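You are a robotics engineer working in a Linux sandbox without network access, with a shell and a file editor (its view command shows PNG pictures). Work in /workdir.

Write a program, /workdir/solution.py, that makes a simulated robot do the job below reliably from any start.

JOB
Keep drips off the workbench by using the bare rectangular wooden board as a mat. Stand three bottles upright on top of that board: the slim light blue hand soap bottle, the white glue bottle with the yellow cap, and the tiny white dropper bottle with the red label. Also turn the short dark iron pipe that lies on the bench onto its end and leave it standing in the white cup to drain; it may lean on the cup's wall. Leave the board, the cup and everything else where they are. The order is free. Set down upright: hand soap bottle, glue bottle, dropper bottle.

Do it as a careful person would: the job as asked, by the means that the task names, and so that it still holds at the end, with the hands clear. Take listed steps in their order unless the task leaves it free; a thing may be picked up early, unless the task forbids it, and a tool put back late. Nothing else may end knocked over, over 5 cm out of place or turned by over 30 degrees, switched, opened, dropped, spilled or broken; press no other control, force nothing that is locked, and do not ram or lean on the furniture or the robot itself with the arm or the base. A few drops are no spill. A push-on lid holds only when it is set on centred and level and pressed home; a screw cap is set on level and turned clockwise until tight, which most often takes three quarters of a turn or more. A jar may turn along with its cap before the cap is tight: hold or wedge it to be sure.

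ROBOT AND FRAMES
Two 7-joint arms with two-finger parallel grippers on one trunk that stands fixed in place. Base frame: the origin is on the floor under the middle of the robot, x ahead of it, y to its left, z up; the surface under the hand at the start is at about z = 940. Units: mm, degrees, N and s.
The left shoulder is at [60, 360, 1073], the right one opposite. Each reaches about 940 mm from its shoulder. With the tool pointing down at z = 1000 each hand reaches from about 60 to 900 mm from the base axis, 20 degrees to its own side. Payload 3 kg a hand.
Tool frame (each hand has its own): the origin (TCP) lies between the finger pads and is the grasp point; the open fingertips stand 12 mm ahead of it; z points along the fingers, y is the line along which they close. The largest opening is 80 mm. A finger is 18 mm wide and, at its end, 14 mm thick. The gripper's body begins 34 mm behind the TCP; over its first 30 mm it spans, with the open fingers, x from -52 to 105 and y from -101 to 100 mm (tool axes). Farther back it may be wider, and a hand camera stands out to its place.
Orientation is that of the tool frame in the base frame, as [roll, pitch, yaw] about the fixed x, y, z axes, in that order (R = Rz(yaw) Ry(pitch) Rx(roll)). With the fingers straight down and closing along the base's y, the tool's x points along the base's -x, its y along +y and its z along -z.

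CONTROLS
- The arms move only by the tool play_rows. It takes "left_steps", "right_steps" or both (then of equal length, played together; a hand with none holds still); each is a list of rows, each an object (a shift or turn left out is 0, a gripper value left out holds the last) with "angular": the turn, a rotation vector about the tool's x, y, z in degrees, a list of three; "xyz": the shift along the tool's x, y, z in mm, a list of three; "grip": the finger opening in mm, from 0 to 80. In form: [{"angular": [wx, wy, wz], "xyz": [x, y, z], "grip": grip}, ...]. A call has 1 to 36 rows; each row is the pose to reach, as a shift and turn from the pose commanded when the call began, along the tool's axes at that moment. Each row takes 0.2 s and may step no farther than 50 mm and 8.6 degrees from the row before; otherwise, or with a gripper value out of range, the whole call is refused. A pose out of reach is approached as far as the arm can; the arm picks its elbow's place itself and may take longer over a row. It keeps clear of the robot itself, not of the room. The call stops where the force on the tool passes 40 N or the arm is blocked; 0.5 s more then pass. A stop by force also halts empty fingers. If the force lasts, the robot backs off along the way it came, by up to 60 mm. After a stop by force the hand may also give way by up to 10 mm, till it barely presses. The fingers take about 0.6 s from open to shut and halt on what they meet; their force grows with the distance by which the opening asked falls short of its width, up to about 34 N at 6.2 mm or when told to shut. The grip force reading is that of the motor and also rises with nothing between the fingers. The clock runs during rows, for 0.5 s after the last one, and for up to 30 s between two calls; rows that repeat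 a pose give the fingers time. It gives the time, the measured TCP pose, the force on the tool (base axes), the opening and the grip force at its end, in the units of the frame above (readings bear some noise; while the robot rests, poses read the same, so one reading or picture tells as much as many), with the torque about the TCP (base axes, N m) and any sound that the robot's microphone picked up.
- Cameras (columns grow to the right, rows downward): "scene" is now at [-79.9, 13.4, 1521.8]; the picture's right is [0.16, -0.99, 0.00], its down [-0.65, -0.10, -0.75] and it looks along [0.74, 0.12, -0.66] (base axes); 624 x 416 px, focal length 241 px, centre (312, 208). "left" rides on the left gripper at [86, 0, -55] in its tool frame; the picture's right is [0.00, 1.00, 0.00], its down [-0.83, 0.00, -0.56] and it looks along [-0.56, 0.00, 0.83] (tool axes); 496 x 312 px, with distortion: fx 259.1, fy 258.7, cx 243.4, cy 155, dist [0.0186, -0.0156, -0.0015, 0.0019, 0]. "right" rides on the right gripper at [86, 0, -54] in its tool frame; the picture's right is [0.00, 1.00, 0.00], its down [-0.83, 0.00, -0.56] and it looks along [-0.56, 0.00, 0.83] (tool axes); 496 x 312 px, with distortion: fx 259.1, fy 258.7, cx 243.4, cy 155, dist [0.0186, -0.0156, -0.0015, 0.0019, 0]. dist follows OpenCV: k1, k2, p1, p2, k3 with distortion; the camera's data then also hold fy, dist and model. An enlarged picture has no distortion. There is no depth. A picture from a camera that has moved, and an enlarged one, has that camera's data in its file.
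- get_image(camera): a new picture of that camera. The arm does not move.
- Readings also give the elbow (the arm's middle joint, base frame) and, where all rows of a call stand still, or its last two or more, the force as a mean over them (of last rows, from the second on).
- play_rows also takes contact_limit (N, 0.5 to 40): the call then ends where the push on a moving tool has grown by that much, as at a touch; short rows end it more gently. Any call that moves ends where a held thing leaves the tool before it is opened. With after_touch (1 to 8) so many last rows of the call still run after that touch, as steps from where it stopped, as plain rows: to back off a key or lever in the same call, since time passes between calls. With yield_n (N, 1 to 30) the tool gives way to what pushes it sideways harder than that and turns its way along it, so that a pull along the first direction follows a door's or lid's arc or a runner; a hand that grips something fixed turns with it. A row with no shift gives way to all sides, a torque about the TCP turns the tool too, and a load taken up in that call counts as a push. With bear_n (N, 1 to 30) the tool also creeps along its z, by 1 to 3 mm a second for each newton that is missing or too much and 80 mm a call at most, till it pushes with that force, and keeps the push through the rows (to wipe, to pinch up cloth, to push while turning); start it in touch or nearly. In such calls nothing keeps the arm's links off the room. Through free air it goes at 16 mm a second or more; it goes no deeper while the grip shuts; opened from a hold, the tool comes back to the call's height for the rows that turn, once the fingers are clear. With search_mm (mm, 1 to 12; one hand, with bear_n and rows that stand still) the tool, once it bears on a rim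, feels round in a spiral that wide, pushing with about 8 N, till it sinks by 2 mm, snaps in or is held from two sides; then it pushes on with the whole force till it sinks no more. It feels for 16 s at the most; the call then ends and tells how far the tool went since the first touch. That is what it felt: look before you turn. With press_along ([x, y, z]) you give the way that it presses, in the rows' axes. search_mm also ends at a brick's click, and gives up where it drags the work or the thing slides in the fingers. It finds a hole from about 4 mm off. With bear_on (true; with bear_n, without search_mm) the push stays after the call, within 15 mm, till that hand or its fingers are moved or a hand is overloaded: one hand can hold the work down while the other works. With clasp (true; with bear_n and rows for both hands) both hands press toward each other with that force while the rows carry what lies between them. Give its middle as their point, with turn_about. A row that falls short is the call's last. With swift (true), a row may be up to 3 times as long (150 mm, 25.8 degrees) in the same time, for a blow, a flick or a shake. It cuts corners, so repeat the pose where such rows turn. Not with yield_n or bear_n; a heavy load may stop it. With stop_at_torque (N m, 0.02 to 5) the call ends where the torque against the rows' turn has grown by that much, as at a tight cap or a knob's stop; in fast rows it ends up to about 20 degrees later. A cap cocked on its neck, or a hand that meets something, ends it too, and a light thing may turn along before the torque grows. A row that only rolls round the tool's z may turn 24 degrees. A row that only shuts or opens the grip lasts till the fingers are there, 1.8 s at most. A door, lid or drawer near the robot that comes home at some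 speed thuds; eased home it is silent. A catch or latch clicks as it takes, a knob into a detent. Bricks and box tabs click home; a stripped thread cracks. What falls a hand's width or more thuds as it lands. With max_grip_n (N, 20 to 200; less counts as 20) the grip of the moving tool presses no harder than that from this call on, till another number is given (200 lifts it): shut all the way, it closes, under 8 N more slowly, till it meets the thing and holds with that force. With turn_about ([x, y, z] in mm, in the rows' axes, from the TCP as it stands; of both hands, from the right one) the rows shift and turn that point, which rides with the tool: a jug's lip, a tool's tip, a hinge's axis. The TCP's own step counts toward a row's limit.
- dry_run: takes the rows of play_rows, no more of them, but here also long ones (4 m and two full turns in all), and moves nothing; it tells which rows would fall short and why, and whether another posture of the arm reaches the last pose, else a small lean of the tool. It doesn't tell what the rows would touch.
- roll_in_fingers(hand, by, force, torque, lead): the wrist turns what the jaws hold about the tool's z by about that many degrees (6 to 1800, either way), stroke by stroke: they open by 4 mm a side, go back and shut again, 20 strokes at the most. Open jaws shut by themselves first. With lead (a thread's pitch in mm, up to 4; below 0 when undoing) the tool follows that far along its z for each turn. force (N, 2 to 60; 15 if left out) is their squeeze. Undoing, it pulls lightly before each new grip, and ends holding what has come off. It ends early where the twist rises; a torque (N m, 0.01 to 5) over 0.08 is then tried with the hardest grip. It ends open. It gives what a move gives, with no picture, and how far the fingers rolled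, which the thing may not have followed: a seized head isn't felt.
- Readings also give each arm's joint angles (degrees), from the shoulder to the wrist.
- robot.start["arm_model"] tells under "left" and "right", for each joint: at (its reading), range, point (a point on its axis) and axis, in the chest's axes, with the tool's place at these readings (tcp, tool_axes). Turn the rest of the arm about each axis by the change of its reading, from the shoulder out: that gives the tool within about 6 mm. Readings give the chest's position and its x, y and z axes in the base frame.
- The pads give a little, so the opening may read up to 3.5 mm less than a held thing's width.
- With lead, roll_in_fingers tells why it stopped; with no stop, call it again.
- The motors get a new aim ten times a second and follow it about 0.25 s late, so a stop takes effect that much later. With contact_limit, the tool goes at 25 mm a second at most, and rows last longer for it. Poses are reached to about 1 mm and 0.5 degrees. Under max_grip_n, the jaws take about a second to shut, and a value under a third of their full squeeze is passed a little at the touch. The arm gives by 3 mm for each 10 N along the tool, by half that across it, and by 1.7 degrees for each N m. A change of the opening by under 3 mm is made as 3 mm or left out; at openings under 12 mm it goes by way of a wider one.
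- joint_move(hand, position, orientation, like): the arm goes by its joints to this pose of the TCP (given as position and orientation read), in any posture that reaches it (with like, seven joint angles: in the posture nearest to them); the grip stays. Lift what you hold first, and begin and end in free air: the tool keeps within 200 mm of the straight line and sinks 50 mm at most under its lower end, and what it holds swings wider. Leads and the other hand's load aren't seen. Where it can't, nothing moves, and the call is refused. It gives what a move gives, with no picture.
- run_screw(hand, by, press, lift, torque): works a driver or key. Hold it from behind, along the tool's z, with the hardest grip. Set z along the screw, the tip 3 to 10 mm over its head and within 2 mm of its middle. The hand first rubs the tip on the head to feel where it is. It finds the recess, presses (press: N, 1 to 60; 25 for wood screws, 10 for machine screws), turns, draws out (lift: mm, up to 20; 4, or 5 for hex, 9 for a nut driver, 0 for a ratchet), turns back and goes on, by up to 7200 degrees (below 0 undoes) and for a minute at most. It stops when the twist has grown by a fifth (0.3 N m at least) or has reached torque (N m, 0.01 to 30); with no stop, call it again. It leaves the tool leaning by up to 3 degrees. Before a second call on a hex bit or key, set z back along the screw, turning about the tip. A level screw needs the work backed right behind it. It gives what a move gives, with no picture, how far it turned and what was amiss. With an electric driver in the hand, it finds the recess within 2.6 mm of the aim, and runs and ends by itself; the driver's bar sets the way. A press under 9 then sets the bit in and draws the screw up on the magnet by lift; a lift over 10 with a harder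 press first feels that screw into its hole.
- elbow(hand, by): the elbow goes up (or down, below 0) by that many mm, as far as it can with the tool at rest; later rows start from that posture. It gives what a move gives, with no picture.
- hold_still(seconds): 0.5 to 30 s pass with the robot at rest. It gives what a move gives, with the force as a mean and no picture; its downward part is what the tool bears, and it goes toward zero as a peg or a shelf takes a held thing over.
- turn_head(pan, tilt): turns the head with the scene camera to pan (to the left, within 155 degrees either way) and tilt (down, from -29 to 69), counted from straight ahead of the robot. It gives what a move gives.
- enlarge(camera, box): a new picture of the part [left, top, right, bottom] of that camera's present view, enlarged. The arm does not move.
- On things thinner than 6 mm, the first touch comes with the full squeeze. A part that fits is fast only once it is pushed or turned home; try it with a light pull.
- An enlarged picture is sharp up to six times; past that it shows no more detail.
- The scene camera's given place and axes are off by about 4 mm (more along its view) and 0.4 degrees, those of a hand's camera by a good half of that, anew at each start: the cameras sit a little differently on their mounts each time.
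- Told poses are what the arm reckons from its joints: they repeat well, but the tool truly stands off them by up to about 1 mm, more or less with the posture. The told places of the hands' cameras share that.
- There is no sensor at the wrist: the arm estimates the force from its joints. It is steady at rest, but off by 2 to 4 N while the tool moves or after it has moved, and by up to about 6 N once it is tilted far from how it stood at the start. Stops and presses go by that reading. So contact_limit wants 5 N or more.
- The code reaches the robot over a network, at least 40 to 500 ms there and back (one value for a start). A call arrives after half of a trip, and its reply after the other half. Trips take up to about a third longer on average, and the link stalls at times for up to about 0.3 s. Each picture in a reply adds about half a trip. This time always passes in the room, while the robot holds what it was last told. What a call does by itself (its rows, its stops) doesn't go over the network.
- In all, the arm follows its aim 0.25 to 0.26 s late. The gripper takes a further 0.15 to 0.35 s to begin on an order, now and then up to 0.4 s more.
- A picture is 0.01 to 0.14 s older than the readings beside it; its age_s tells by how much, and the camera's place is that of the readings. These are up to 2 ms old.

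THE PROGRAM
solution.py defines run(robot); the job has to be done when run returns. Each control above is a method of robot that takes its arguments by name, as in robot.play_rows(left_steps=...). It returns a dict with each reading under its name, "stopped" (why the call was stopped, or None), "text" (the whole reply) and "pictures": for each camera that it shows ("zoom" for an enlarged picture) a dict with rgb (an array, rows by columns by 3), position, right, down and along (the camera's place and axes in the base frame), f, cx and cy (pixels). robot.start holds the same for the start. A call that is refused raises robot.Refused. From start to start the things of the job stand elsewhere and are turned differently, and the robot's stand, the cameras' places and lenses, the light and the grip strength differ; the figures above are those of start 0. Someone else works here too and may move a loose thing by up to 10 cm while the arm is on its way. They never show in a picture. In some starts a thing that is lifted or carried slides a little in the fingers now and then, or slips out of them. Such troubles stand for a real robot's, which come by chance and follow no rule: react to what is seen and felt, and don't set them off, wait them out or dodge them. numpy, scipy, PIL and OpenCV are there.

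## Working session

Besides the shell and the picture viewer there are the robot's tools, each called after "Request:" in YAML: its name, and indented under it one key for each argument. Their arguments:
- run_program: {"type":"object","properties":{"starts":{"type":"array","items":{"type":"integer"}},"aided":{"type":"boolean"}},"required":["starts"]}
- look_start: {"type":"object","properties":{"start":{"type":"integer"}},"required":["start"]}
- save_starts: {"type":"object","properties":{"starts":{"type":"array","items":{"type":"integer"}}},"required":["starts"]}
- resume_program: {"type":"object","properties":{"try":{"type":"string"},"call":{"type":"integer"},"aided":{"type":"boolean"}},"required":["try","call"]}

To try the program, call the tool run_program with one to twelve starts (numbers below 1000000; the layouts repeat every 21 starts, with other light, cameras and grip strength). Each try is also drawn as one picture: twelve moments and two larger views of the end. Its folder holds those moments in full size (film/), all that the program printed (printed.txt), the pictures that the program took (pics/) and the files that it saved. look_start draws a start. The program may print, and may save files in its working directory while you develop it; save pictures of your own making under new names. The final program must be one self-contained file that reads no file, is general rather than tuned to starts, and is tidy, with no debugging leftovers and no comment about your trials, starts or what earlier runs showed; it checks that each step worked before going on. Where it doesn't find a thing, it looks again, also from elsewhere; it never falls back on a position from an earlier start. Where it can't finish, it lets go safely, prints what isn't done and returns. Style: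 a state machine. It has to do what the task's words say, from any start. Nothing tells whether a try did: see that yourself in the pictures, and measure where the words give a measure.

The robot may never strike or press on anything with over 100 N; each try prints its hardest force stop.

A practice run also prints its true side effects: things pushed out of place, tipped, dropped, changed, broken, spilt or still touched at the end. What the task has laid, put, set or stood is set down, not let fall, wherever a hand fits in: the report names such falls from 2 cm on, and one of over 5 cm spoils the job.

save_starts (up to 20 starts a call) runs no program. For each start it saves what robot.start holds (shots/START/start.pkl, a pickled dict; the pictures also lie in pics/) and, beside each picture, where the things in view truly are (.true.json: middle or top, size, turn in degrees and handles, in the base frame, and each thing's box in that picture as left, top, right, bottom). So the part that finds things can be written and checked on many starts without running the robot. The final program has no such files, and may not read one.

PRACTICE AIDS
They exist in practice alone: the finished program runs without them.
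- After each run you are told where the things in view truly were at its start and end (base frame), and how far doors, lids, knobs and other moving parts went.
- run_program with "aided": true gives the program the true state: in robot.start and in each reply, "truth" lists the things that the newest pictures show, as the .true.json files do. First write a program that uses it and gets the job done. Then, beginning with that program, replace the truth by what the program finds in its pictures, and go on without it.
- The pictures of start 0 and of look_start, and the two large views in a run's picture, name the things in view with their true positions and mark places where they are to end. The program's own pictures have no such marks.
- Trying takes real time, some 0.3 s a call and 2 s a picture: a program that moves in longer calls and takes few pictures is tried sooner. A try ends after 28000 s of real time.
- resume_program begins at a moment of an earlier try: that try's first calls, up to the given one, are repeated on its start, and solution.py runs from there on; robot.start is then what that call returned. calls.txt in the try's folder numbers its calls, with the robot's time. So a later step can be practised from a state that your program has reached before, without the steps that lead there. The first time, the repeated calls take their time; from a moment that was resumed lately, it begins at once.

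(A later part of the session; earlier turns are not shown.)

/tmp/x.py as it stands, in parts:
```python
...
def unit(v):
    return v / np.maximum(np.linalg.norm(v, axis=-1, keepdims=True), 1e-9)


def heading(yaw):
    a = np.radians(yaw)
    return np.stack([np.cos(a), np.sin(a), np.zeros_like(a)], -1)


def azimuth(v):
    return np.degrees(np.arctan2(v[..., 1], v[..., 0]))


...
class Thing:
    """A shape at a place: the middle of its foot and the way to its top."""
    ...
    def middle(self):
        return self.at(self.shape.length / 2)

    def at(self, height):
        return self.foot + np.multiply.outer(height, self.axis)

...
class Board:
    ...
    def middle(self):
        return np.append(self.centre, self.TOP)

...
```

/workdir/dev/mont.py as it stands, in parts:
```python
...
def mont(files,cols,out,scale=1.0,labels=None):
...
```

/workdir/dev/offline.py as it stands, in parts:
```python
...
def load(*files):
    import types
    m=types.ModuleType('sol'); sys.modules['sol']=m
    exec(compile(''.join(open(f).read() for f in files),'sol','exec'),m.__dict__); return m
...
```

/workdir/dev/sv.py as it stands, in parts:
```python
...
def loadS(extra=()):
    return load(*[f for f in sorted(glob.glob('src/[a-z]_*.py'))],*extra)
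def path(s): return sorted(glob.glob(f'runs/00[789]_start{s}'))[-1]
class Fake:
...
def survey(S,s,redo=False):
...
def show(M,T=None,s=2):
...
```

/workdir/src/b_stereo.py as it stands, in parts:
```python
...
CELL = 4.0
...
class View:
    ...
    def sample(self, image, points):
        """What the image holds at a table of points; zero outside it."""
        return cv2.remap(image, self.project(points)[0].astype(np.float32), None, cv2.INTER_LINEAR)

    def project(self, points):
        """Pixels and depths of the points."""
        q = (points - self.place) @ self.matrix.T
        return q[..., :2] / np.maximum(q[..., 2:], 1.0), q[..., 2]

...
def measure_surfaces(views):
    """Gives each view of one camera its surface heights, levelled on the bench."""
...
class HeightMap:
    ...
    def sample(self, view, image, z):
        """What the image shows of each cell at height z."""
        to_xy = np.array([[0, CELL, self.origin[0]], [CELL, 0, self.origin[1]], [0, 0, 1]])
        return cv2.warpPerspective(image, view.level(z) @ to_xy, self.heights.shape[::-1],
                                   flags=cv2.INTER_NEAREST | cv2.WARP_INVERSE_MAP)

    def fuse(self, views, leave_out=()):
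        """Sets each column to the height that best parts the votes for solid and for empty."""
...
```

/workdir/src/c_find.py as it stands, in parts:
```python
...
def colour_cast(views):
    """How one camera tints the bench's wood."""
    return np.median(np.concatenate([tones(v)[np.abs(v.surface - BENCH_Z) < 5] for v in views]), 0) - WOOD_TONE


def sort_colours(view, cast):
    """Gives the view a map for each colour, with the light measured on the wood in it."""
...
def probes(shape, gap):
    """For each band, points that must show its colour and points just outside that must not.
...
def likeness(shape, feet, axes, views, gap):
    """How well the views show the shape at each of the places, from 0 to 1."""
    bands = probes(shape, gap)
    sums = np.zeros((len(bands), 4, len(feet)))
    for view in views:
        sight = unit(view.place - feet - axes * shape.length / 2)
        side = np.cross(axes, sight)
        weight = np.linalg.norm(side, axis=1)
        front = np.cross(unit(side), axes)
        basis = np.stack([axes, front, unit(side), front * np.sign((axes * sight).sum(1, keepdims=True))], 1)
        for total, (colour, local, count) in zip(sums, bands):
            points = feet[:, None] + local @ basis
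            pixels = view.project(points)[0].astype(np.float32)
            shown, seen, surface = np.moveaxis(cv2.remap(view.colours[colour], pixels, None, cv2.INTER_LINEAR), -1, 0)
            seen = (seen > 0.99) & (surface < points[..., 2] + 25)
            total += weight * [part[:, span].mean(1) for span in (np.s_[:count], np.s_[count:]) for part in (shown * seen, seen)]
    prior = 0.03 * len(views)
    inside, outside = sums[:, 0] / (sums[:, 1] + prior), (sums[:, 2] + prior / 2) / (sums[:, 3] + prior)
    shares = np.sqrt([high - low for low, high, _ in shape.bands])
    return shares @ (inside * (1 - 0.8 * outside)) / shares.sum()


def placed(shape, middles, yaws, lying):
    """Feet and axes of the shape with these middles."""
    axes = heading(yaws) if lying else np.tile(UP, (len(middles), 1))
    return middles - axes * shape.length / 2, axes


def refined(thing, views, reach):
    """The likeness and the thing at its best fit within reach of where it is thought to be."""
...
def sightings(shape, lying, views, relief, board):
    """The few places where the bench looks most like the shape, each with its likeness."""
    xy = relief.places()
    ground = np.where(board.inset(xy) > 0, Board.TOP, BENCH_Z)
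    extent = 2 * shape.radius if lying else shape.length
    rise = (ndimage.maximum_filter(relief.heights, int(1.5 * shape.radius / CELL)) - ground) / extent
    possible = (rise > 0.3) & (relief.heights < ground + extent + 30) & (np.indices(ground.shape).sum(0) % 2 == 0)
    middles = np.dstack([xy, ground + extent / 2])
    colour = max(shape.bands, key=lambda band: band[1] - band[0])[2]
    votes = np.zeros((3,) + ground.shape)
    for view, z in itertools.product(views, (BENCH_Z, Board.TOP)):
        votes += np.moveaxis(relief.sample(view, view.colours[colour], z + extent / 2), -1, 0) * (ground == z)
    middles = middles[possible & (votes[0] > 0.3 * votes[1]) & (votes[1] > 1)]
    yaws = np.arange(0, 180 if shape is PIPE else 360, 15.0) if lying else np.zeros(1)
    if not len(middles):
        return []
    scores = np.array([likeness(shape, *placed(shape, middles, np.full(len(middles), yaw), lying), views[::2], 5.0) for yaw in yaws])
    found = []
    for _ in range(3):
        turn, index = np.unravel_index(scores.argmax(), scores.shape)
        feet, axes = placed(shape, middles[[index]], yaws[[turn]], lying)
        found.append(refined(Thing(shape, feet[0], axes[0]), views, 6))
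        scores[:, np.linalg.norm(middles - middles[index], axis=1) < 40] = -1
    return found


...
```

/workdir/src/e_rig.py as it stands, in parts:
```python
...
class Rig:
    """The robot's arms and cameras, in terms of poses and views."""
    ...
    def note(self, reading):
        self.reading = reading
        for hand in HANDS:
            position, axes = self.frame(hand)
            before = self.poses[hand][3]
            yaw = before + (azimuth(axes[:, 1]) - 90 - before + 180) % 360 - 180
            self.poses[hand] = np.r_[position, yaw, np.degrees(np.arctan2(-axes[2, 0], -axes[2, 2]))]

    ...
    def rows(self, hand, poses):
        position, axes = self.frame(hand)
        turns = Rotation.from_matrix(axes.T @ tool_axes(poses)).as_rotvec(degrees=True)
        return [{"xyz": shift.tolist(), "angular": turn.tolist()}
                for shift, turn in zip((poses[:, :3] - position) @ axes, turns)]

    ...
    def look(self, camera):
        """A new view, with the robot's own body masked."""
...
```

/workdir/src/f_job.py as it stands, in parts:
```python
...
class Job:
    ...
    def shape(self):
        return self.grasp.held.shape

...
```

View /workdir/runs/010_start0/film.png

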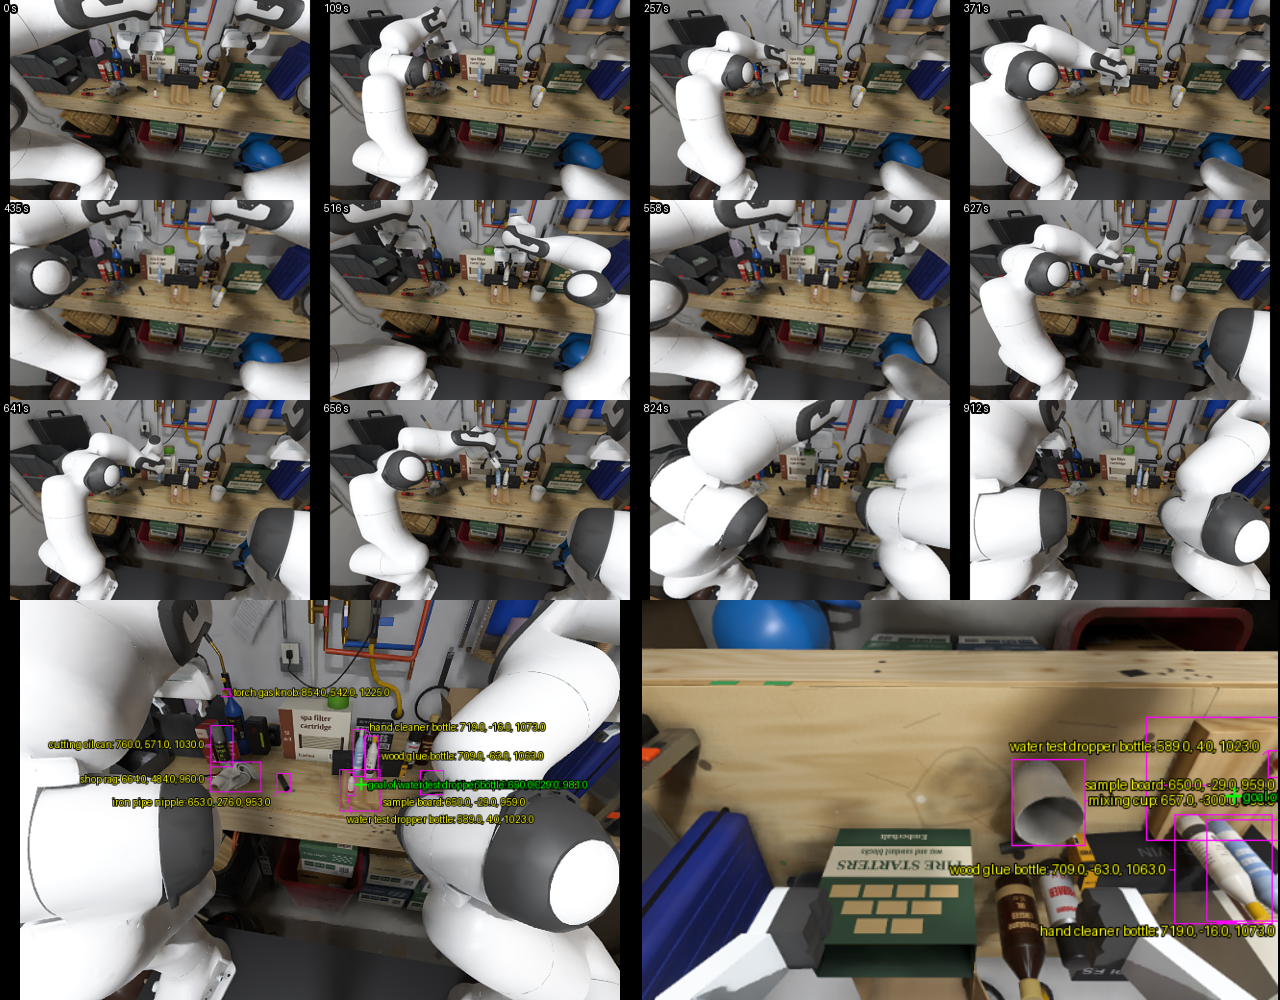

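```bash
cd /workdir; grep -v "fire starter block" runs/010_start4/log.txt | cut -c1-200 | grep -E "in hand|MOVED|SETBACK|grasp" | awk '{ if ($1=="in") printf "%s ", $0; else print "\n"$0}' | sed 's/ *in hand: off//g; s/fresh//g; s/  */ /g' | cut -c1-420; cat dev/offline.py dev/mont.py
```

```text
 iron pipe end left grasp [801.1 283.6 957.2 42. 25. ] 10 down [ 631.2 -235.6 1010. 75. -65. ] 7 40s
 [-0.1 0.4 0.3] tilt 0 [-0.3 0.3 -0.3] tilt 0 [ 0.8 -0.1 0.2] tilt 0 [0. 0.4 0.4] tilt 45 [-0.3 0. 0.4] tilt 90 [ 0. 0.2 -0.2] tilt 90 [-0.2 0.1 0.8] tilt 90 [-0.2 0. 0.8] tilt 90 [-0.2 0. 0.8] tilt 90 
 iron pipe cup right grasp [ 630. -241. 1029. -30. 0.] 2 down [ 660. -401. 1033. -30. -0.] 9 27s
 [ 0.2 -0.2 0.3] tilt 90 [-0.4 0.2 18.6] tilt 90 [ 0.6 0.1 18.8] tilt 90 [-0.1 0.2 18.4] tilt 90 [ 0.5 -0.3 18.4] tilt 90 [ 0.4 -0.3 18.6] tilt 90 [ 0.4 -0. 18.6] tilt 91 [ 0.8 0.7 18.3] tilt 90 [ 0.1 0. 18.4] tilt 90 
 dropper bottle board left grasp [ 698. 259. 1007. 0. 0.] 2 down [ 662.6 45.3 1045. 0. -0. ] 1 32s
 [ 0.3 0.5 -0.7] tilt 1 [-0.2 0.7 -0.5] tilt 1 [-0.1 0.2 -0.6] tilt 1 [-0.2 0.7 -0.8] tilt 1 [-0.4 0.5 -0.6] tilt 1 [ 0.2 0.5 -0.4] tilt 1 [ 0.4 0.2 -0.5] tilt 0 [ 0.4 0.3 -0.5] tilt 0 
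 glue bottle board right grasp [ 940. -89. 1087. 180. -60.] 11 down [ 745.4 -61.3 1125. 120. -60. ] 3 28s
 [ 0.2 -0.2 -0.5] tilt 0 [ 0.2 -0. -0.8] tilt 0 [ 0.4 0.9 -0.3] tilt 1 [-0.5 0.6 0.2] tilt 1 [-0. 0.7 0.2] tilt 1 [-0.6 1.1 0.2] tilt 1 [-0.5 0.9 0.3] tilt 1 [-0.3 2.2 0.2] tilt 0 
 hand soap bottle board left grasp [ 931.2 372.8 1107. -45. 55. ] 22 down [ 716.1 58.6 1145. -30. 55. ] 3 26s

 MOVED propane torch [930.0, 550.0, 1186.0] -> [931.0, 557.0, 1186.0] yaw -90.0 -93.0 tilt 2 in approach {'left': array([ 890. , 413.5, 1267.1, -44.6, 54.8]), 'right': array([ 480.3, -430.1, 131

 MOVED propane torch [930.0, 558.0, 1187.0] -> [934.0, 558.0, 1187.0] yaw -93.0 -91.0 tilt 2 in take {'left': array([ 890.5, 413.1, 1148.5, -45.1, 55. ]), 'right': array([ 480.2, -430.1, 1310.2,

 SETBACK stopped in row 11 (left hand): the force on the tool changed by as much as was asked; the commanded pose now lies on the row's line, as far along as the tool got

 MOVED propane torch [934.0, 558.0, 1187.0] -> [928.0, 564.0, 1187.0] yaw -91.0 -92.0 tilt 3 in withdraw {'left': array([ 913. , 390.8, 1124.4, -44.8, 54.9]), 'right': array([ 480.3, -430.1, 131

 MOVED propane torch [928.0, 564.0, 1187.0] -> [925.0, 552.0, 1186.0] yaw -92.0 -102.0 tilt 0 in withdraw {'left': array([ 890.4, 414.2, 1146.9, -45.5, 55. ]), 'right': array([ 480.4, -429.9, 13

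 MOVED torch gas knob [904.0, 542.0, 1225.0] -> [898.0, 550.0, 1225.0] yaw None None tilt None in survey {'left': array([ 601.2, 199. , 1311.2, -0.1, 5.2]), 'right': array([ 600.6, -279.4, 131

 hand soap bottle board left grasp [ 931.2 372.8 1114. -45. 55. ] 24 down [ 720.1 58.6 1152. -30. 55. ] 3 28s

 MOVED torch gas knob [898.0, 550.0, 1225.0] -> [897.0, 555.0, 1225.0] yaw None None tilt None in approach {'left': array([ 890.8, 413.7, 1274.1, -44.8, 55.2]), 'right': array([ 480.3, -430.1, 1

 SETBACK stopped in row 5 (left hand): the force on the tool changed by as much as was asked; the commanded pose now lies on the row's line, as far along as the tool got

 MOVED propane torch [925.0, 554.0, 1186.0] -> [924.0, 558.0, 1186.0] yaw -106.0 -106.0 tilt 1 in withdraw {'left': array([ 897.9, 406.2, 1148.1, -44.7, 54.5]), 'right': array([ 480.2, -430.2, 1

 hand soap bottle board left grasp [ 931.2 372.8 1114. -45. 55. ] 24 down [ 720.1 58.6 1152. -30. 55. ] 3 26s
 [-0.8 -0.5 0.3] tilt 1 [ 1.4 -0.5 -0. ] tilt 1 [ 0.8 -0.6 -0. ] tilt 1 [ 0.6 -0. 0.2] tilt 1 [ 0.1 -0.3 -0.1] tilt 1 [ 0.9 -0.9 -0.1] tilt 0 [ 0.7 -0.8 0.2] tilt 0 [ 1. -1. -0.1] tilt 0 
import sys,pickle,json,time,os
sys.path.insert(0,'dev')
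import numpy as np
NAMES={'hand cleaner bottle':'SOAP','wood glue bottle':'GLUE','water test dropper bottle':'DROPPER','iron pipe nipple':'PIPE','mixing cup':'CUP'}
def load(*files):
    import types
    m=types.ModuleType('sol'); sys.modules['sol']=m
    exec(compile(''.join(open(f).read() for f in files),'sol','exec'),m.__dict__); return m
def truth_of(s):
    T={}
    for c in ['scene','left','right']:
        for t in json.load(open(f'shots/{s}/pics/000_{c}.true.json'))['things']: T[t['name']]=t
    return T
def things_of(S,T):
    th={}
    for n,k in NAMES.items():
        if n not in T: continue
        t=T[n]; sh=getattr(S,k); c=np.array(t['centre'],float)
        if k=='PIPE' and t['foot_top_z'][1]-t['foot_top_z'][0]<40:
            a=S.heading(t['yaw']); th[sh]=S.Thing(sh,np.r_[c[:2],t['foot_top_z'][0]+12.6]-50*a,a)
        else: th[sh]=S.Thing(sh,np.r_[c[:2],t['foot_top_z'][0]])
    b=T['sample board']
    return S.Board(np.array(b['centre'][:2],float),b['yaw']),th
import sys,cv2,numpy as np
def mont(files,cols,out,scale=1.0,labels=None):
    ims=[cv2.imread(f) if isinstance(f,str) else f for f in files]
    ims=[cv2.resize(i,None,fx=scale,fy=scale,interpolation=cv2.INTER_CUBIC if scale>1 else cv2.INTER_AREA) for i in ims]
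    h=max(i.shape[0] for i in ims); w=max(i.shape[1] for i in ims)
    rows=(len(ims)+cols-1)//cols
    M=np.zeros((rows*h,cols*w,3),np.uint8)
    for k,i in enumerate(ims):
        r,c=divmod(k,cols); M[r*h:r*h+i.shape[0],c*w:c*w+i.shape[1]]=i
        if labels: cv2.putText(M,str(labels[k]),(c*w+3,r*h+14),0,0.5,(0,255,255),1)
    cv2.imwrite(out,M)
```

```bash
cd /workdir; export OMP_NUM_THREADS=1 OPENBLAS_NUM_THREADS=1; cat > dev/t2.py <<'E'
import sys; sys.path.insert(0,'dev')
from sv import *
S=loadS(); ims=[]
for s in (4,0,12,19):
    o=pickle.load(open(path(s)+'/survey.pkl','rb')); org,H,fr=pickle.load(open(f'cache/c{s}.pkl','rb'))
    ims.append(show(S.HeightMap(org,H),o['truth']))
mont(ims,2,'dev/m1.png',1.1,labels=['4','0','12','19'])
E
python3 dev/t2.py
```

```text
(no output)
```

View /workdir/dev/m1.png

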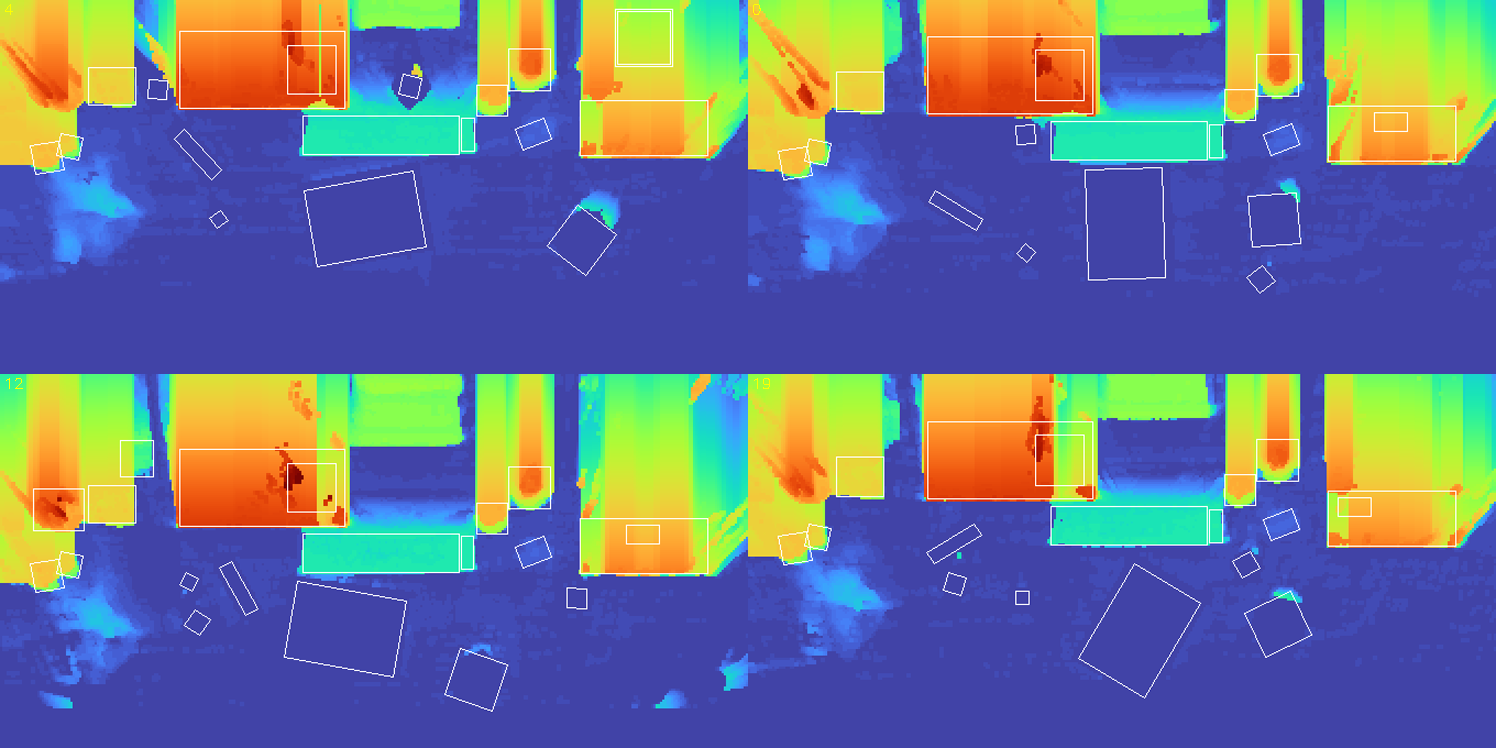

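View /workdir/runs/010_start4/film.png

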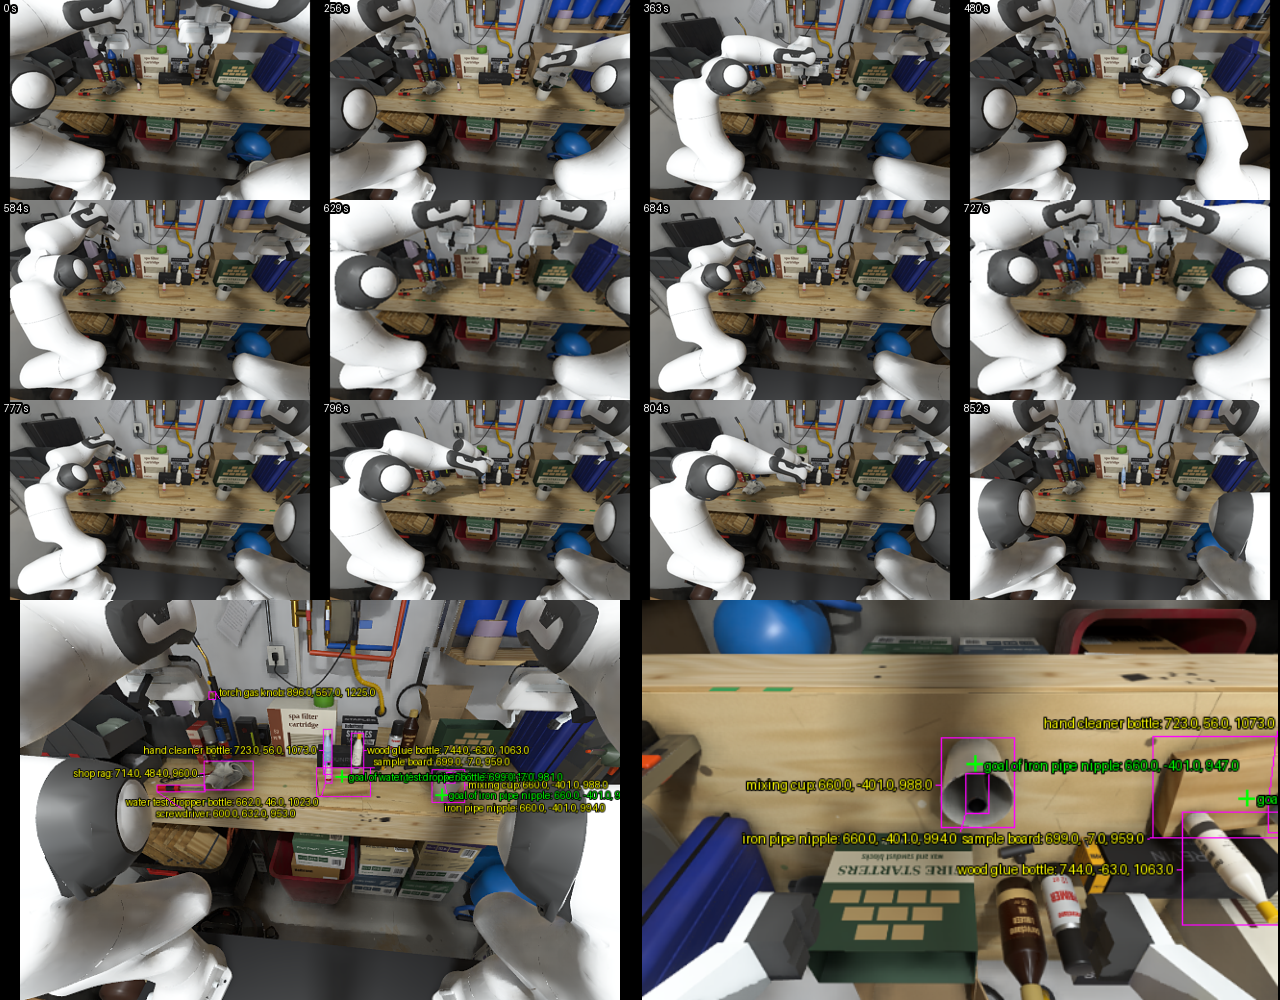

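```bash
cd /workdir; export OMP_NUM_THREADS=1 OPENBLAS_NUM_THREADS=1
cat > dev/data.py <<'E'
import sys; sys.path.insert(0,'dev')
from sv import *
import functools
NM={'hand cleaner bottle':'SOAP','wood glue bottle':'GLUE','water test dropper bottle':'DROPPER','iron pipe nipple':'PIPE','mixing cup':'CUP'}
def thing(S,t):
    sh=getattr(S,NM[t['name']]); c=np.array(t['centre'],float); lo,hi=t['foot_top_z']
    if hi-lo<2*sh.radius+16 and sh is not S.CUP:
        a=S.heading(np.float64(t['yaw'])); return S.Thing(sh,np.r_[c[:2],(978 if c[2]>975 else 940)+sh.radius]-a*sh.length/2,a)
    return S.Thing(sh,np.r_[c[:2],c[2]-sh.length/2])
@functools.lru_cache(2)
def rec(run): return pickle.load(open(f'runs/{run}/rec.pkl','rb'))
def view(S,R,e):
    f=Fake(R['start']); rig=S.Rig(f); rig.mounts=R['mounts']; rig.note(e[3]); f.pic=e[2]; return rig.look(e[1]),rig
def keys(run): return [f'{run}:{n}' for n in sorted({e[5] for e in rec(run)['rec'] if e[0]=='survey'})]
def load_key(S,key):
    if key[0]=='s':
        o,V,rig=survey(S,int(key[1:])); T=o['truth']; near=o['xe']
    else:
        run,n=key.split(':'); R=rec(run); E=[e for e in R['rec'] if e[0]=='survey' and e[5]==int(n)]
        V=[view(S,R,e)[0] for e in E]; T=E[-1][4]; near=R['near']; c=f'cache/z{run}_{n}.pkl'
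        if os.path.exists(c):
            for v,z in zip(V,pickle.load(open(c,'rb'))): v.surface=z.astype('f4')/32
        else:
            for h in S.HANDS: S.measure_surfaces([v for v in V if v.camera==h])
            pickle.dump(np.array([np.rint(v.surface*32) for v in V]).astype('u2'),open(c,'wb'))
    casts={}
    for h in S.HANDS:
        vs=[v for v in V if v.camera==h]; casts[h]=S.colour_cast(vs)
        for v in vs: S.sort_colours(v,casts[h])
    V=sorted(V,key=lambda v:v.camera)
    b=T['sample board']
    return V,T,near,S.Board(np.array(b['centre'][:2],float),b['yaw']),{getattr(S,NM[n]):thing(S,t) for n,t in T.items() if n in NM},casts
if __name__=='__main__':
    S=loadS()
    for run in sys.argv[1:]:
        for k in keys(run): load_key(S,k); print(k,flush=True)
E
(python3 dev/data.py 010_start0 > /tmp/a.txt 2>&1 &) ; python3 dev/data.py 010_start4 | tr '\n' ' '; sleep 20; cat /tmp/a.txt | tr '\n' ' '; df -h /workdir | tail -1; du -sh runs cache
```

```text
010_start4:1 010_start4:2 010_start4:3 010_start4:4 010_start4:5 010_start4:6 010_start4:7 010_start4:8 010_start0:1 010_start0:2 010_start0:3 010_start0:4 010_start0:5 010_start0:6 010_start0:7 010_start0:8 010_start0:9 /dev/vda        252G  3.0G   79G   4% /
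1.3G	runs
279M	cache
```

```bash
cd /workdir; export OMP_NUM_THREADS=1 OPENBLAS_NUM_THREADS=1
python3 - <<'E'
import re
p='src/c_find.py'; s=open(p).read()
old=s[s.index("    prior = 0.03 * len(views)"):s.index("def placed(")]
new='''    prior = 0.03 * len(views)
    inside, outside = (sums[:, 0] + prior / 3) / (sums[:, 1] + prior), (sums[:, 2] + prior / 4) / (sums[:, 3] + prior)
    shares = np.sqrt([high - low for low, high, _ in shape.bands])
    return np.exp(shares @ np.log(0.02 + inside * (1 - 0.9 * outside) ** 2) / shares.sum())


'''
s=s.replace(old,new)
s=s.replace("int(1.5 * shape.radius / CELL)","int(2.5 * shape.radius / CELL)").replace("(rise > 0.3)","(rise > 0.2)")
s=s.replace("    for _ in range(3):\n        turn","    for _ in range(4):\n        turn")
open(p,'w').write(s)
E
cat > dev/findtest.py <<'E'
import sys; sys.path.insert(0,'dev')
from data import *
S=loadS(); np.set_printoptions(precision=1,suppress=True)
for s in sys.argv[1:]:
    V,T,near,b,th,casts=load_key(S,s)
    M=S.HeightMap(np.array([near,-700.]),np.zeros((170,350),'f4')); M.fuse(V)
    out=f'{s[-9:]:4s}'; t=time.time()
    for sh in (S.SOAP,S.GLUE,S.DROPPER,S.PIPE,S.CUP):
        tr=th[sh]
        F=sorted([f for ly in ((False,True) if sh is not S.CUP else (False,)) for f in S.sightings(sh,ly,V,M,b)],key=lambda f:-f[0])
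        good=[f for f in F if np.linalg.norm(f[1].middle-tr.middle)<12]; bad=[f for f in F if np.linalg.norm(f[1].middle-tr.middle)>=12]
        e=good[0][1].middle-tr.middle if good else [0,0]
        out+=f' |{sh.name[:1]} '+(f'{100*good[0][0]:.0f} e{np.hypot(*e[:2]):.0f}' if good else f'MISS{100*S.refined(tr,V,6)[0]:.0f}')
        if good and not tr.upright: out+=f' a{(S.azimuth(good[0][1].axis)-S.azimuth(tr.axis)+90)%180-90:.0f}'
        if bad: out+=f' ({100*bad[0][0]:.0f}{"U" if bad[0][1].upright else "L"}'+(f' {bad[0][1].middle[0]-T["drain auger box"]["centre"][0]+801:.0f},{bad[0][1].middle[1]-T["drain auger box"]["centre"][1]-36:.0f}' if bad[0][0]>0.25 else '')+')'
    print(out,f'{time.time()-t:.0f}s',flush=True)
E
cat > dev/par.sh <<'E'
#!/bin/bash
# par.sh script args...: splits args over two processes
export OMP_NUM_THREADS=1 OPENBLAS_NUM_THREADS=1; cd /workdir; s=$1; shift; n=$(( ($#+1)/2 ))
python3 $s ${@:1:$n} > /tmp/p1.txt 2>&1 & python3 $s ${@:$((n+1))} > /tmp/p2.txt 2>&1; wait; cat /tmp/p1.txt /tmp/p2.txt
E
chmod +x dev/par.sh; dev/par.sh dev/findtest.py $(for i in $(seq 0 20); do echo s$i; done) 010_start0:{4,5,6} 010_start4:{2,3,5,8}
```

```text
s0   |h 39 e2 (25L 913,163) |g 50 e2 (28L 415,-199) |d 50 e2 (30L 410,196) |i 74 e1 a1 (43L 877,-30) |c 59 e1 (33U 883,113) 10s
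s1   |h 63 e2 (21L) |g 59 e2 (34L 797,738) |d 46 e1 (33L 660,585) |i 54 e2 a-0 (38L 892,-123) |c 61 e2 (32U 992,289) 11s
s2   |h 57 e2 (22L) |g 48 e3 (37L 800,745) |d 42 e4 (33L 663,588) |i 66 e3 a-1 (38U 1004,-7) |c 66 e3 (33U 948,291) 12s
s3   |h 62 e4 (22L) |g 54 e3 (35L 800,737) |d 43 e4 (34L 663,590) |i 69 e4 a1 (39L 796,744) |c 63 e3 (31U 995,294) 11s
s4   |h 51 e2 (23L) |g 41 e0 (28L 732,524) |d 52 e1 (31L 664,587) |i 59 e1 a0 (38L 896,-129) |c 63 e2 (29U 1028,-152) 12s
s5   |h 61 e4 (23U) |g 59 e4 (28L 389,158) |d 44 e2 (33L 663,586) |i 73 e5 a-1 (39L 396,219) |c 66 e5 (28U 602,498) 13s
s6   |h 55 e2 (21U) |g 54 e1 (25L 728,521) |d 41 e4 (29L 407,198) |i 58 e3 a0 (38L 816,93) |c 62 e1 (30U 696,-444) 11s
s7   |h 40 e4 (23U) |g 63 e2 (36L 803,736) |d 41 e1 (32U 649,-402) |i 56 e5 a2 (38U 1010,-7) |c 62 e2 (33U 984,286) 11s
s8   |h 61 e4 (21L) |g 54 e2 (35L 799,733) |d 46 e4 (33L 662,581) |i 59 e2 a0 (38L 906,-57) |c 58 e1 (32U 982,283) 13s
s9   |h 50 e2 (21L) |g 59 e1 (37L 797,744) |d 50 e2 (31L 647,600) |i 62 e1 a-0 (40L 795,740) |c 66 e2 (31U 1000,302) 15s
s10  |h 54 e4 (21L) |g 46 e3 (37L 794,732) |d 38 e4 (32L 658,584) |i 70 e3 a0 (38L 899,-54) |c 48 e4 (41U 815,-628) 12s
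s11  |h 31 e1 (22U) |g 57 e1 (28L 728,524) |d 48 e3 (33L 399,213) |i 57 e5 a0 (40L 576,-340) |c 59 e2 (32U 973,289) 13s
s12  |h 55 e5 (27L 480,-544) |g 56 e0 (27L 892,27) |d MISS21 (30L 634,635) |i 58 e3 a0 (41L 824,100) |c 43 e1 (39U 806,-612) 10s
s13  |h 57 e1 (20L) |g 37 e5 (36L 798,734) |d 40 e2 (32L 661,584) |i 63 e3 a0 (43L 589,-229) |c 66 e4 (31U 978,290) 12s
s14  |h 35 e4 (22U) |g 55 e3 (33L 800,739) |d 42 e1 (32L 662,586) |i 58 e3 a0 (39U 1009,-5) |c 59 e3 (29U 756,-441) 11s
s15  |h 65 e2 (24U) |g 62 e6 (26L 434,-232) |d 41 e3 (33L 660,583) |i 64 e2 a0 (40L 575,-208) |c 50 e6 (29U 1043,-134) 12s
s16  |h 46 e2 (22U) |g 59 e2 (29L 733,525) |d 48 e3 (31L 661,586) |i 62 e2 a-0 (36U 1007,-13) |c 63 e2 (28U 1031,-155) 11s
s17  |h 56 e0 (21U) |g 42 e2 (29L 735,-445) |d 43 e0 (32L 653,608) |i 50 e3 a2 (37U 1010,-9) |c 60 e1 (33U 688,-444) 13s
s18  |h 62 e1 (19U) |g 61 e2 (34L 798,743) |d 57 e1 (33L 661,586) |i 68 e2 a0 (37L 396,236) |c 61 e1 (29U 967,289) 12s
s19  |h 55 e3 (19L) |g 56 e1 (30L 437,-372) |d 45 e3 (29L 634,629) |i 55 e3 a1 (42L 639,-309) |c 62 e2 (31U 1031,-148) 11s
s20  |h 52 e2 (20U) |g 55 e0 (28L 386,236) |d 51 e2 (33L 654,610) |i 69 e2 a-0 (40L 562,-188) |c 55 e2 (31U 973,288) 13s
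_start0:4 |h 36 e4 (22L) |g 51 e0 (28L 903,41) |d 40 e3 (33L 416,176) |i 70 e3 a1 (49L 880,-127) |c 57 e1 (34U 918,150) 10s
_start0:5 |h 35 e4 (23L) |g 49 e2 (29L 416,-240) |d 40 e3 (31L 416,177) |i 70 e3 a1 (41L 881,-126) |c 61 e0 (30U 1031,-149) 10s
_start0:6 |h 45 e3 (24U) |g 49 e3 (30L 420,-208) |d 40 e3 (34L 421,189) |i 70 e3 a0 (32U 1014,8) |c 62 e1 (32U 1052,289) 11s
_start4:2 |h 51 e2 (23U) |g 41 e2 (27L 732,529) |d 52 e1 (31L 663,587) |i 35 e3 (41L 886,-125) |c 65 e1 (30U 673,-437) 13s
_start4:3 |h 50 e2 (24L) |g 41 e2 (27L 731,525) |d 52 e1 (32L 663,585) |i MISS16 (40L 890,-127) |c MISS65 (37U 976,300) 11s
_start4:5 |h 51 e2 (24L) |g 55 e1 (28L 731,527) |d 48 e1 (31L 410,140) |i MISS19 (42L 819,96) |c 45 e4 (27U 980,327) 10s
_start4:8 |h 48 e1 (22U) |g 55 e1 (31L 401,-309) |d 48 e1 (32L 664,586) |i MISS22 (38U 972,559) |c 45 e4 (27U 1027,-153) 10s
```

```bash
cd /workdir; export OMP_NUM_THREADS=1 OPENBLAS_NUM_THREADS=1
cat > dev/t3.py <<'E'
import sys; sys.path.insert(0,'dev')
from data import *
S=loadS(); np.set_printoptions(precision=0,suppress=True,linewidth=200)
def parts(th,views,gap=2.0):
    shape=th.shape; feet,axes=th.foot[None],th.axis[None]
    bands=S.probes(shape,gap); sums=np.zeros((len(bands),4)); st=np.zeros(5)
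    for view in views:
        sight=S.unit(view.place-feet-axes*shape.length/2); side=np.cross(axes,sight); w=np.linalg.norm(side)
        front=np.cross(S.unit(side),axes)
        basis=np.stack([axes,front,S.unit(side),front*np.sign((axes*sight).sum(1,keepdims=True))],1)
        for total,(colour,local,count) in zip(sums,bands):
            points=feet[:,None]+local@basis
            shown,seen,surface=np.moveaxis(view.sample(view.colours[colour],points),-1,0)
            seen=(seen>0.99)&(surface<points[...,2]+25)
            total+=w*np.array([part[:,span].mean() for span in (np.s_[:count],np.s_[count:]) for part in (shown*seen,seen)])
            d=(surface-points[...,2])[0,:count]; s=seen[0,:count]; m=surface[0,:count]>0
            st+=w*np.array([s.sum(),(s&~m).sum(),(s&(abs(d)<8)).sum(),(s&m&(d<-8)).sum(),(s&(d>8)).sum()])
    return ' '.join(f'{100*a/max(b,.01):.0f}/{100*c/max(d,.01):.0f}[{b:.0f}]' for a,b,c,d in sums)+f' stereo none,ok,thru,front {100*st[1:]/st[0]}'
for s in sys.argv[1:]:
    V,T,near,b,th,casts=load_key(S,s)
    M=S.HeightMap(np.array([near,-700.]),np.zeros((170,350),'f4')); M.fuse(V)
    for sh in (S.SOAP,S.GLUE,S.DROPPER,S.PIPE,S.CUP):
        tr=th[sh]; sc,t=S.refined(tr,V,6)
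        print(s,sh.name[:4],f'{sc:.2f}',parts(t,V))
        F=sorted([f for ly in ((False,True) if sh is not S.CUP else (False,)) for f in S.sightings(sh,ly,V,M,b)],key=lambda f:-f[0])
        bad=[f for f in F if np.linalg.norm(f[1].middle-tr.middle)>=12 and f[1].middle[0]>T["drain auger box"]["centre"][0]-290]
        if sh is not S.SOAP: print('      false',f'{bad[0][0]:.2f}',parts(bad[0][1],V))
E
dev/par.sh dev/t3.py s11 s12 s13 s10
```

```text
s11 hand 0.31 39/0[17] 96/64[16] 80/3[14] 100/97[12] stereo none,ok,thru,front [ 0. 58. 33.  9.]
s11 glue 0.57 63/4[13] 46/1[12] 87/23[11] 87/5[9] stereo none,ok,thru,front [ 4. 73. 17.  6.]
      false 0.28 75/27[9] 57/12[8] 63/20[8] 0/0[9] stereo none,ok,thru,front [ 5. 27. 55. 13.]
s11 drop 0.48 21/0[12] 75/4[12] 89/18[11] 41/3[10] stereo none,ok,thru,front [ 1. 80. 16.  3.]
      false 0.30 76/67[9] 20/1[10] 43/5[9] 49/10[7] stereo none,ok,thru,front [ 4. 19. 59. 18.]
s11 iron 0.56 70/4[12] 50/1[11] stereo none,ok,thru,front [ 2. 36. 56.  6.]
      false 0.40 62/14[4] 41/8[8] stereo none,ok,thru,front [ 7. 36. 45. 13.]
s11 cup 0.60 72/11[5] 93/14[5] stereo none,ok,thru,front [ 5. 58. 13. 24.]
      false 0.32 99/36[1] 57/35[2] stereo none,ok,thru,front [ 3. 16. 65. 16.]
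s12 hand 0.55 34/0[5] 84/5[5] 65/1[5] 70/3[5] stereo none,ok,thru,front [ 8. 72. 16.  5.]
s12 glue 0.56 67/1[6] 39/0[6] 87/24[6] 89/0[6] stereo none,ok,thru,front [ 9. 61. 26.  4.]
      false 0.27 25/13[1] 60/1[1] 40/22[4] 0/0[0] stereo none,ok,thru,front [ 8.  9. 55. 28.]
s12 drop 0.21 8/5[6] 35/2[5] 18/8[5] 42/1[6] stereo none,ok,thru,front [24. 50. 17.  9.]
      false 0.30 52/30[3] 0/0[3] 60/6[2] 88/33[1] stereo none,ok,thru,front [28.  9. 63.  0.]
s12 iron 0.58 68/6[13] 64/6[11] stereo none,ok,thru,front [ 1. 64. 36.  0.]
      false 0.41 86/32[3] 73/27[5] stereo none,ok,thru,front [ 0. 25. 23. 52.]
s12 cup 0.44 58/17[3] 90/22[2] stereo none,ok,thru,front [12. 43. 22. 22.]
      false 0.39 38/9[3] 71/13[3] stereo none,ok,thru,front [ 6. 30.  2. 62.]
s13 hand 0.57 33/2[10] 89/20[10] 71/2[8] 85/6[7] stereo none,ok,thru,front [ 4. 77. 16.  4.]
s13 glue 0.37 0/0[0] 80/72[1] 88/33[15] 88/10[12] stereo none,ok,thru,front [ 2. 64. 29.  5.]
      false 0.36 73/43[4] 91/49[5] 75/14[2] 0/0[0] stereo none,ok,thru,front [ 0. 30. 64.  6.]
s13 drop 0.40 32/2[16] 78/20[16] 48/17[15] 55/7[14] stereo none,ok,thru,front [ 1. 89.  9.  0.]
      false 0.32 67/56[10] 20/1[10] 47/4[10] 47/16[9] stereo none,ok,thru,front [11. 17. 59. 12.]
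s13 iron 0.63 61/0[16] 71/4[17] stereo none,ok,thru,front [ 0. 48. 50.  1.]
      false 0.43 55/8[6] 51/13[9] stereo none,ok,thru,front [ 7. 32. 49. 13.]
s13 cup 0.67 75/6[5] 89/5[5] stereo none,ok,thru,front [ 4. 51. 26. 19.]
      false 0.31 92/35[1] 67/46[2] stereo none,ok,thru,front [ 2. 16. 61. 21.]
s10 hand 0.54 43/0[13] 90/21[12] 70/7[11] 78/23[8] stereo none,ok,thru,front [ 3. 79. 15.  4.]
s10 glue 0.46 18/7[6] 30/1[8] 90/18[8] 95/1[7] stereo none,ok,thru,front [ 7. 61. 25.  8.]
      false 0.37 76/46[3] 90/40[3] 76/16[2] 0/1[0] stereo none,ok,thru,front [ 0. 14. 80.  6.]
s10 drop 0.38 36/3[17] 76/18[17] 86/43[17] 51/18[16] stereo none,ok,thru,front [ 2. 81. 15.  2.]
      false 0.32 68/54[10] 19/1[10] 47/3[9] 48/17[9] stereo none,ok,thru,front [10. 18. 61. 10.]
s10 iron 0.70 88/5[11] 77/8[12] stereo none,ok,thru,front [ 2. 41. 54.  3.]
      false 0.38 66/18[1] 100/0[0] stereo none,ok,thru,front [ 5. 22. 52. 21.]
s10 cup 0.60 73/13[5] 90/12[5] stereo none,ok,thru,front [ 4. 60. 14. 21.]
      false 0.41 44/11[3] 63/5[3] stereo none,ok,thru,front [ 1.  0.  1. 98.]
```

```bash
cd /workdir; export OMP_NUM_THREADS=1 OPENBLAS_NUM_THREADS=1
cat > dev/crops.py <<'E'
import sys; sys.path.insert(0,'dev')
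from data import *
def crops(S,V,th,n=10,px=120):
    out=[]
    for v in V:
        p,d=v.project(th.middle[None]); p=p[0]
        if d[0]<50 or not(5<p[0]<490 and 5<p[1]<307) or not v.open[int(p[1]),int(p[0])]: continue
        half=max(th.shape.length*0.75,55)*259/d[0]; k=px/2/half
        A=np.array([[k,0,px/2-k*p[0]],[0,k,px/2-k*p[1]]])
        im=cv2.warpAffine(v.rgb[...,::-1].copy(),A,(px,px),flags=cv2.INTER_CUBIC)
        for q in v.project(th.at(np.array([0,th.shape.length])))[0]: cv2.circle(im,tuple(np.rint(A@np.r_[q,1]).astype(int)),1,(0,255,0),-1)
        out.append(im)
    idx=np.unique(np.linspace(0,len(out)-1,n).round().astype(int)); out=[out[i] for i in idx]
    return np.hstack(out+[np.zeros((px,px,3),'u1')]*(n-len(out)))
if __name__=='__main__':
    S=loadS(); rows=[]
    for a in sys.argv[1:]:
        s,name,which=a.split(',')
        V,T,near,b,th,casts=load_key(S,s); sh=getattr(S,name); tr=th[sh]
        if which=='f':
            M=S.HeightMap(np.array([near,-700.]),np.zeros((170,350),'f4')); M.fuse(V)
            F=sorted([f for ly in ((False,True) if sh is not S.CUP else (False,)) for f in S.sightings(sh,ly,V,M,b)],key=lambda f:-f[0])
            tr=[f for f in F if np.linalg.norm(f[1].middle-tr.middle)>=12][0][1]
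        r=crops(S,V,tr,12); cv2.putText(r,a,(2,12),0,0.45,(0,255,255),1); rows.append(r)
    cv2.imwrite('dev/m1.png',np.vstack(rows))
E
python3 dev/crops.py s12,DROPPER,t s13,PIPE,f s11,PIPE,f s12,CUP,t s12,CUP,f s10,DROPPER,f 010_start4:5,PIPE,t 010_start4:2,PIPE,t
```

```text
(no output)
```

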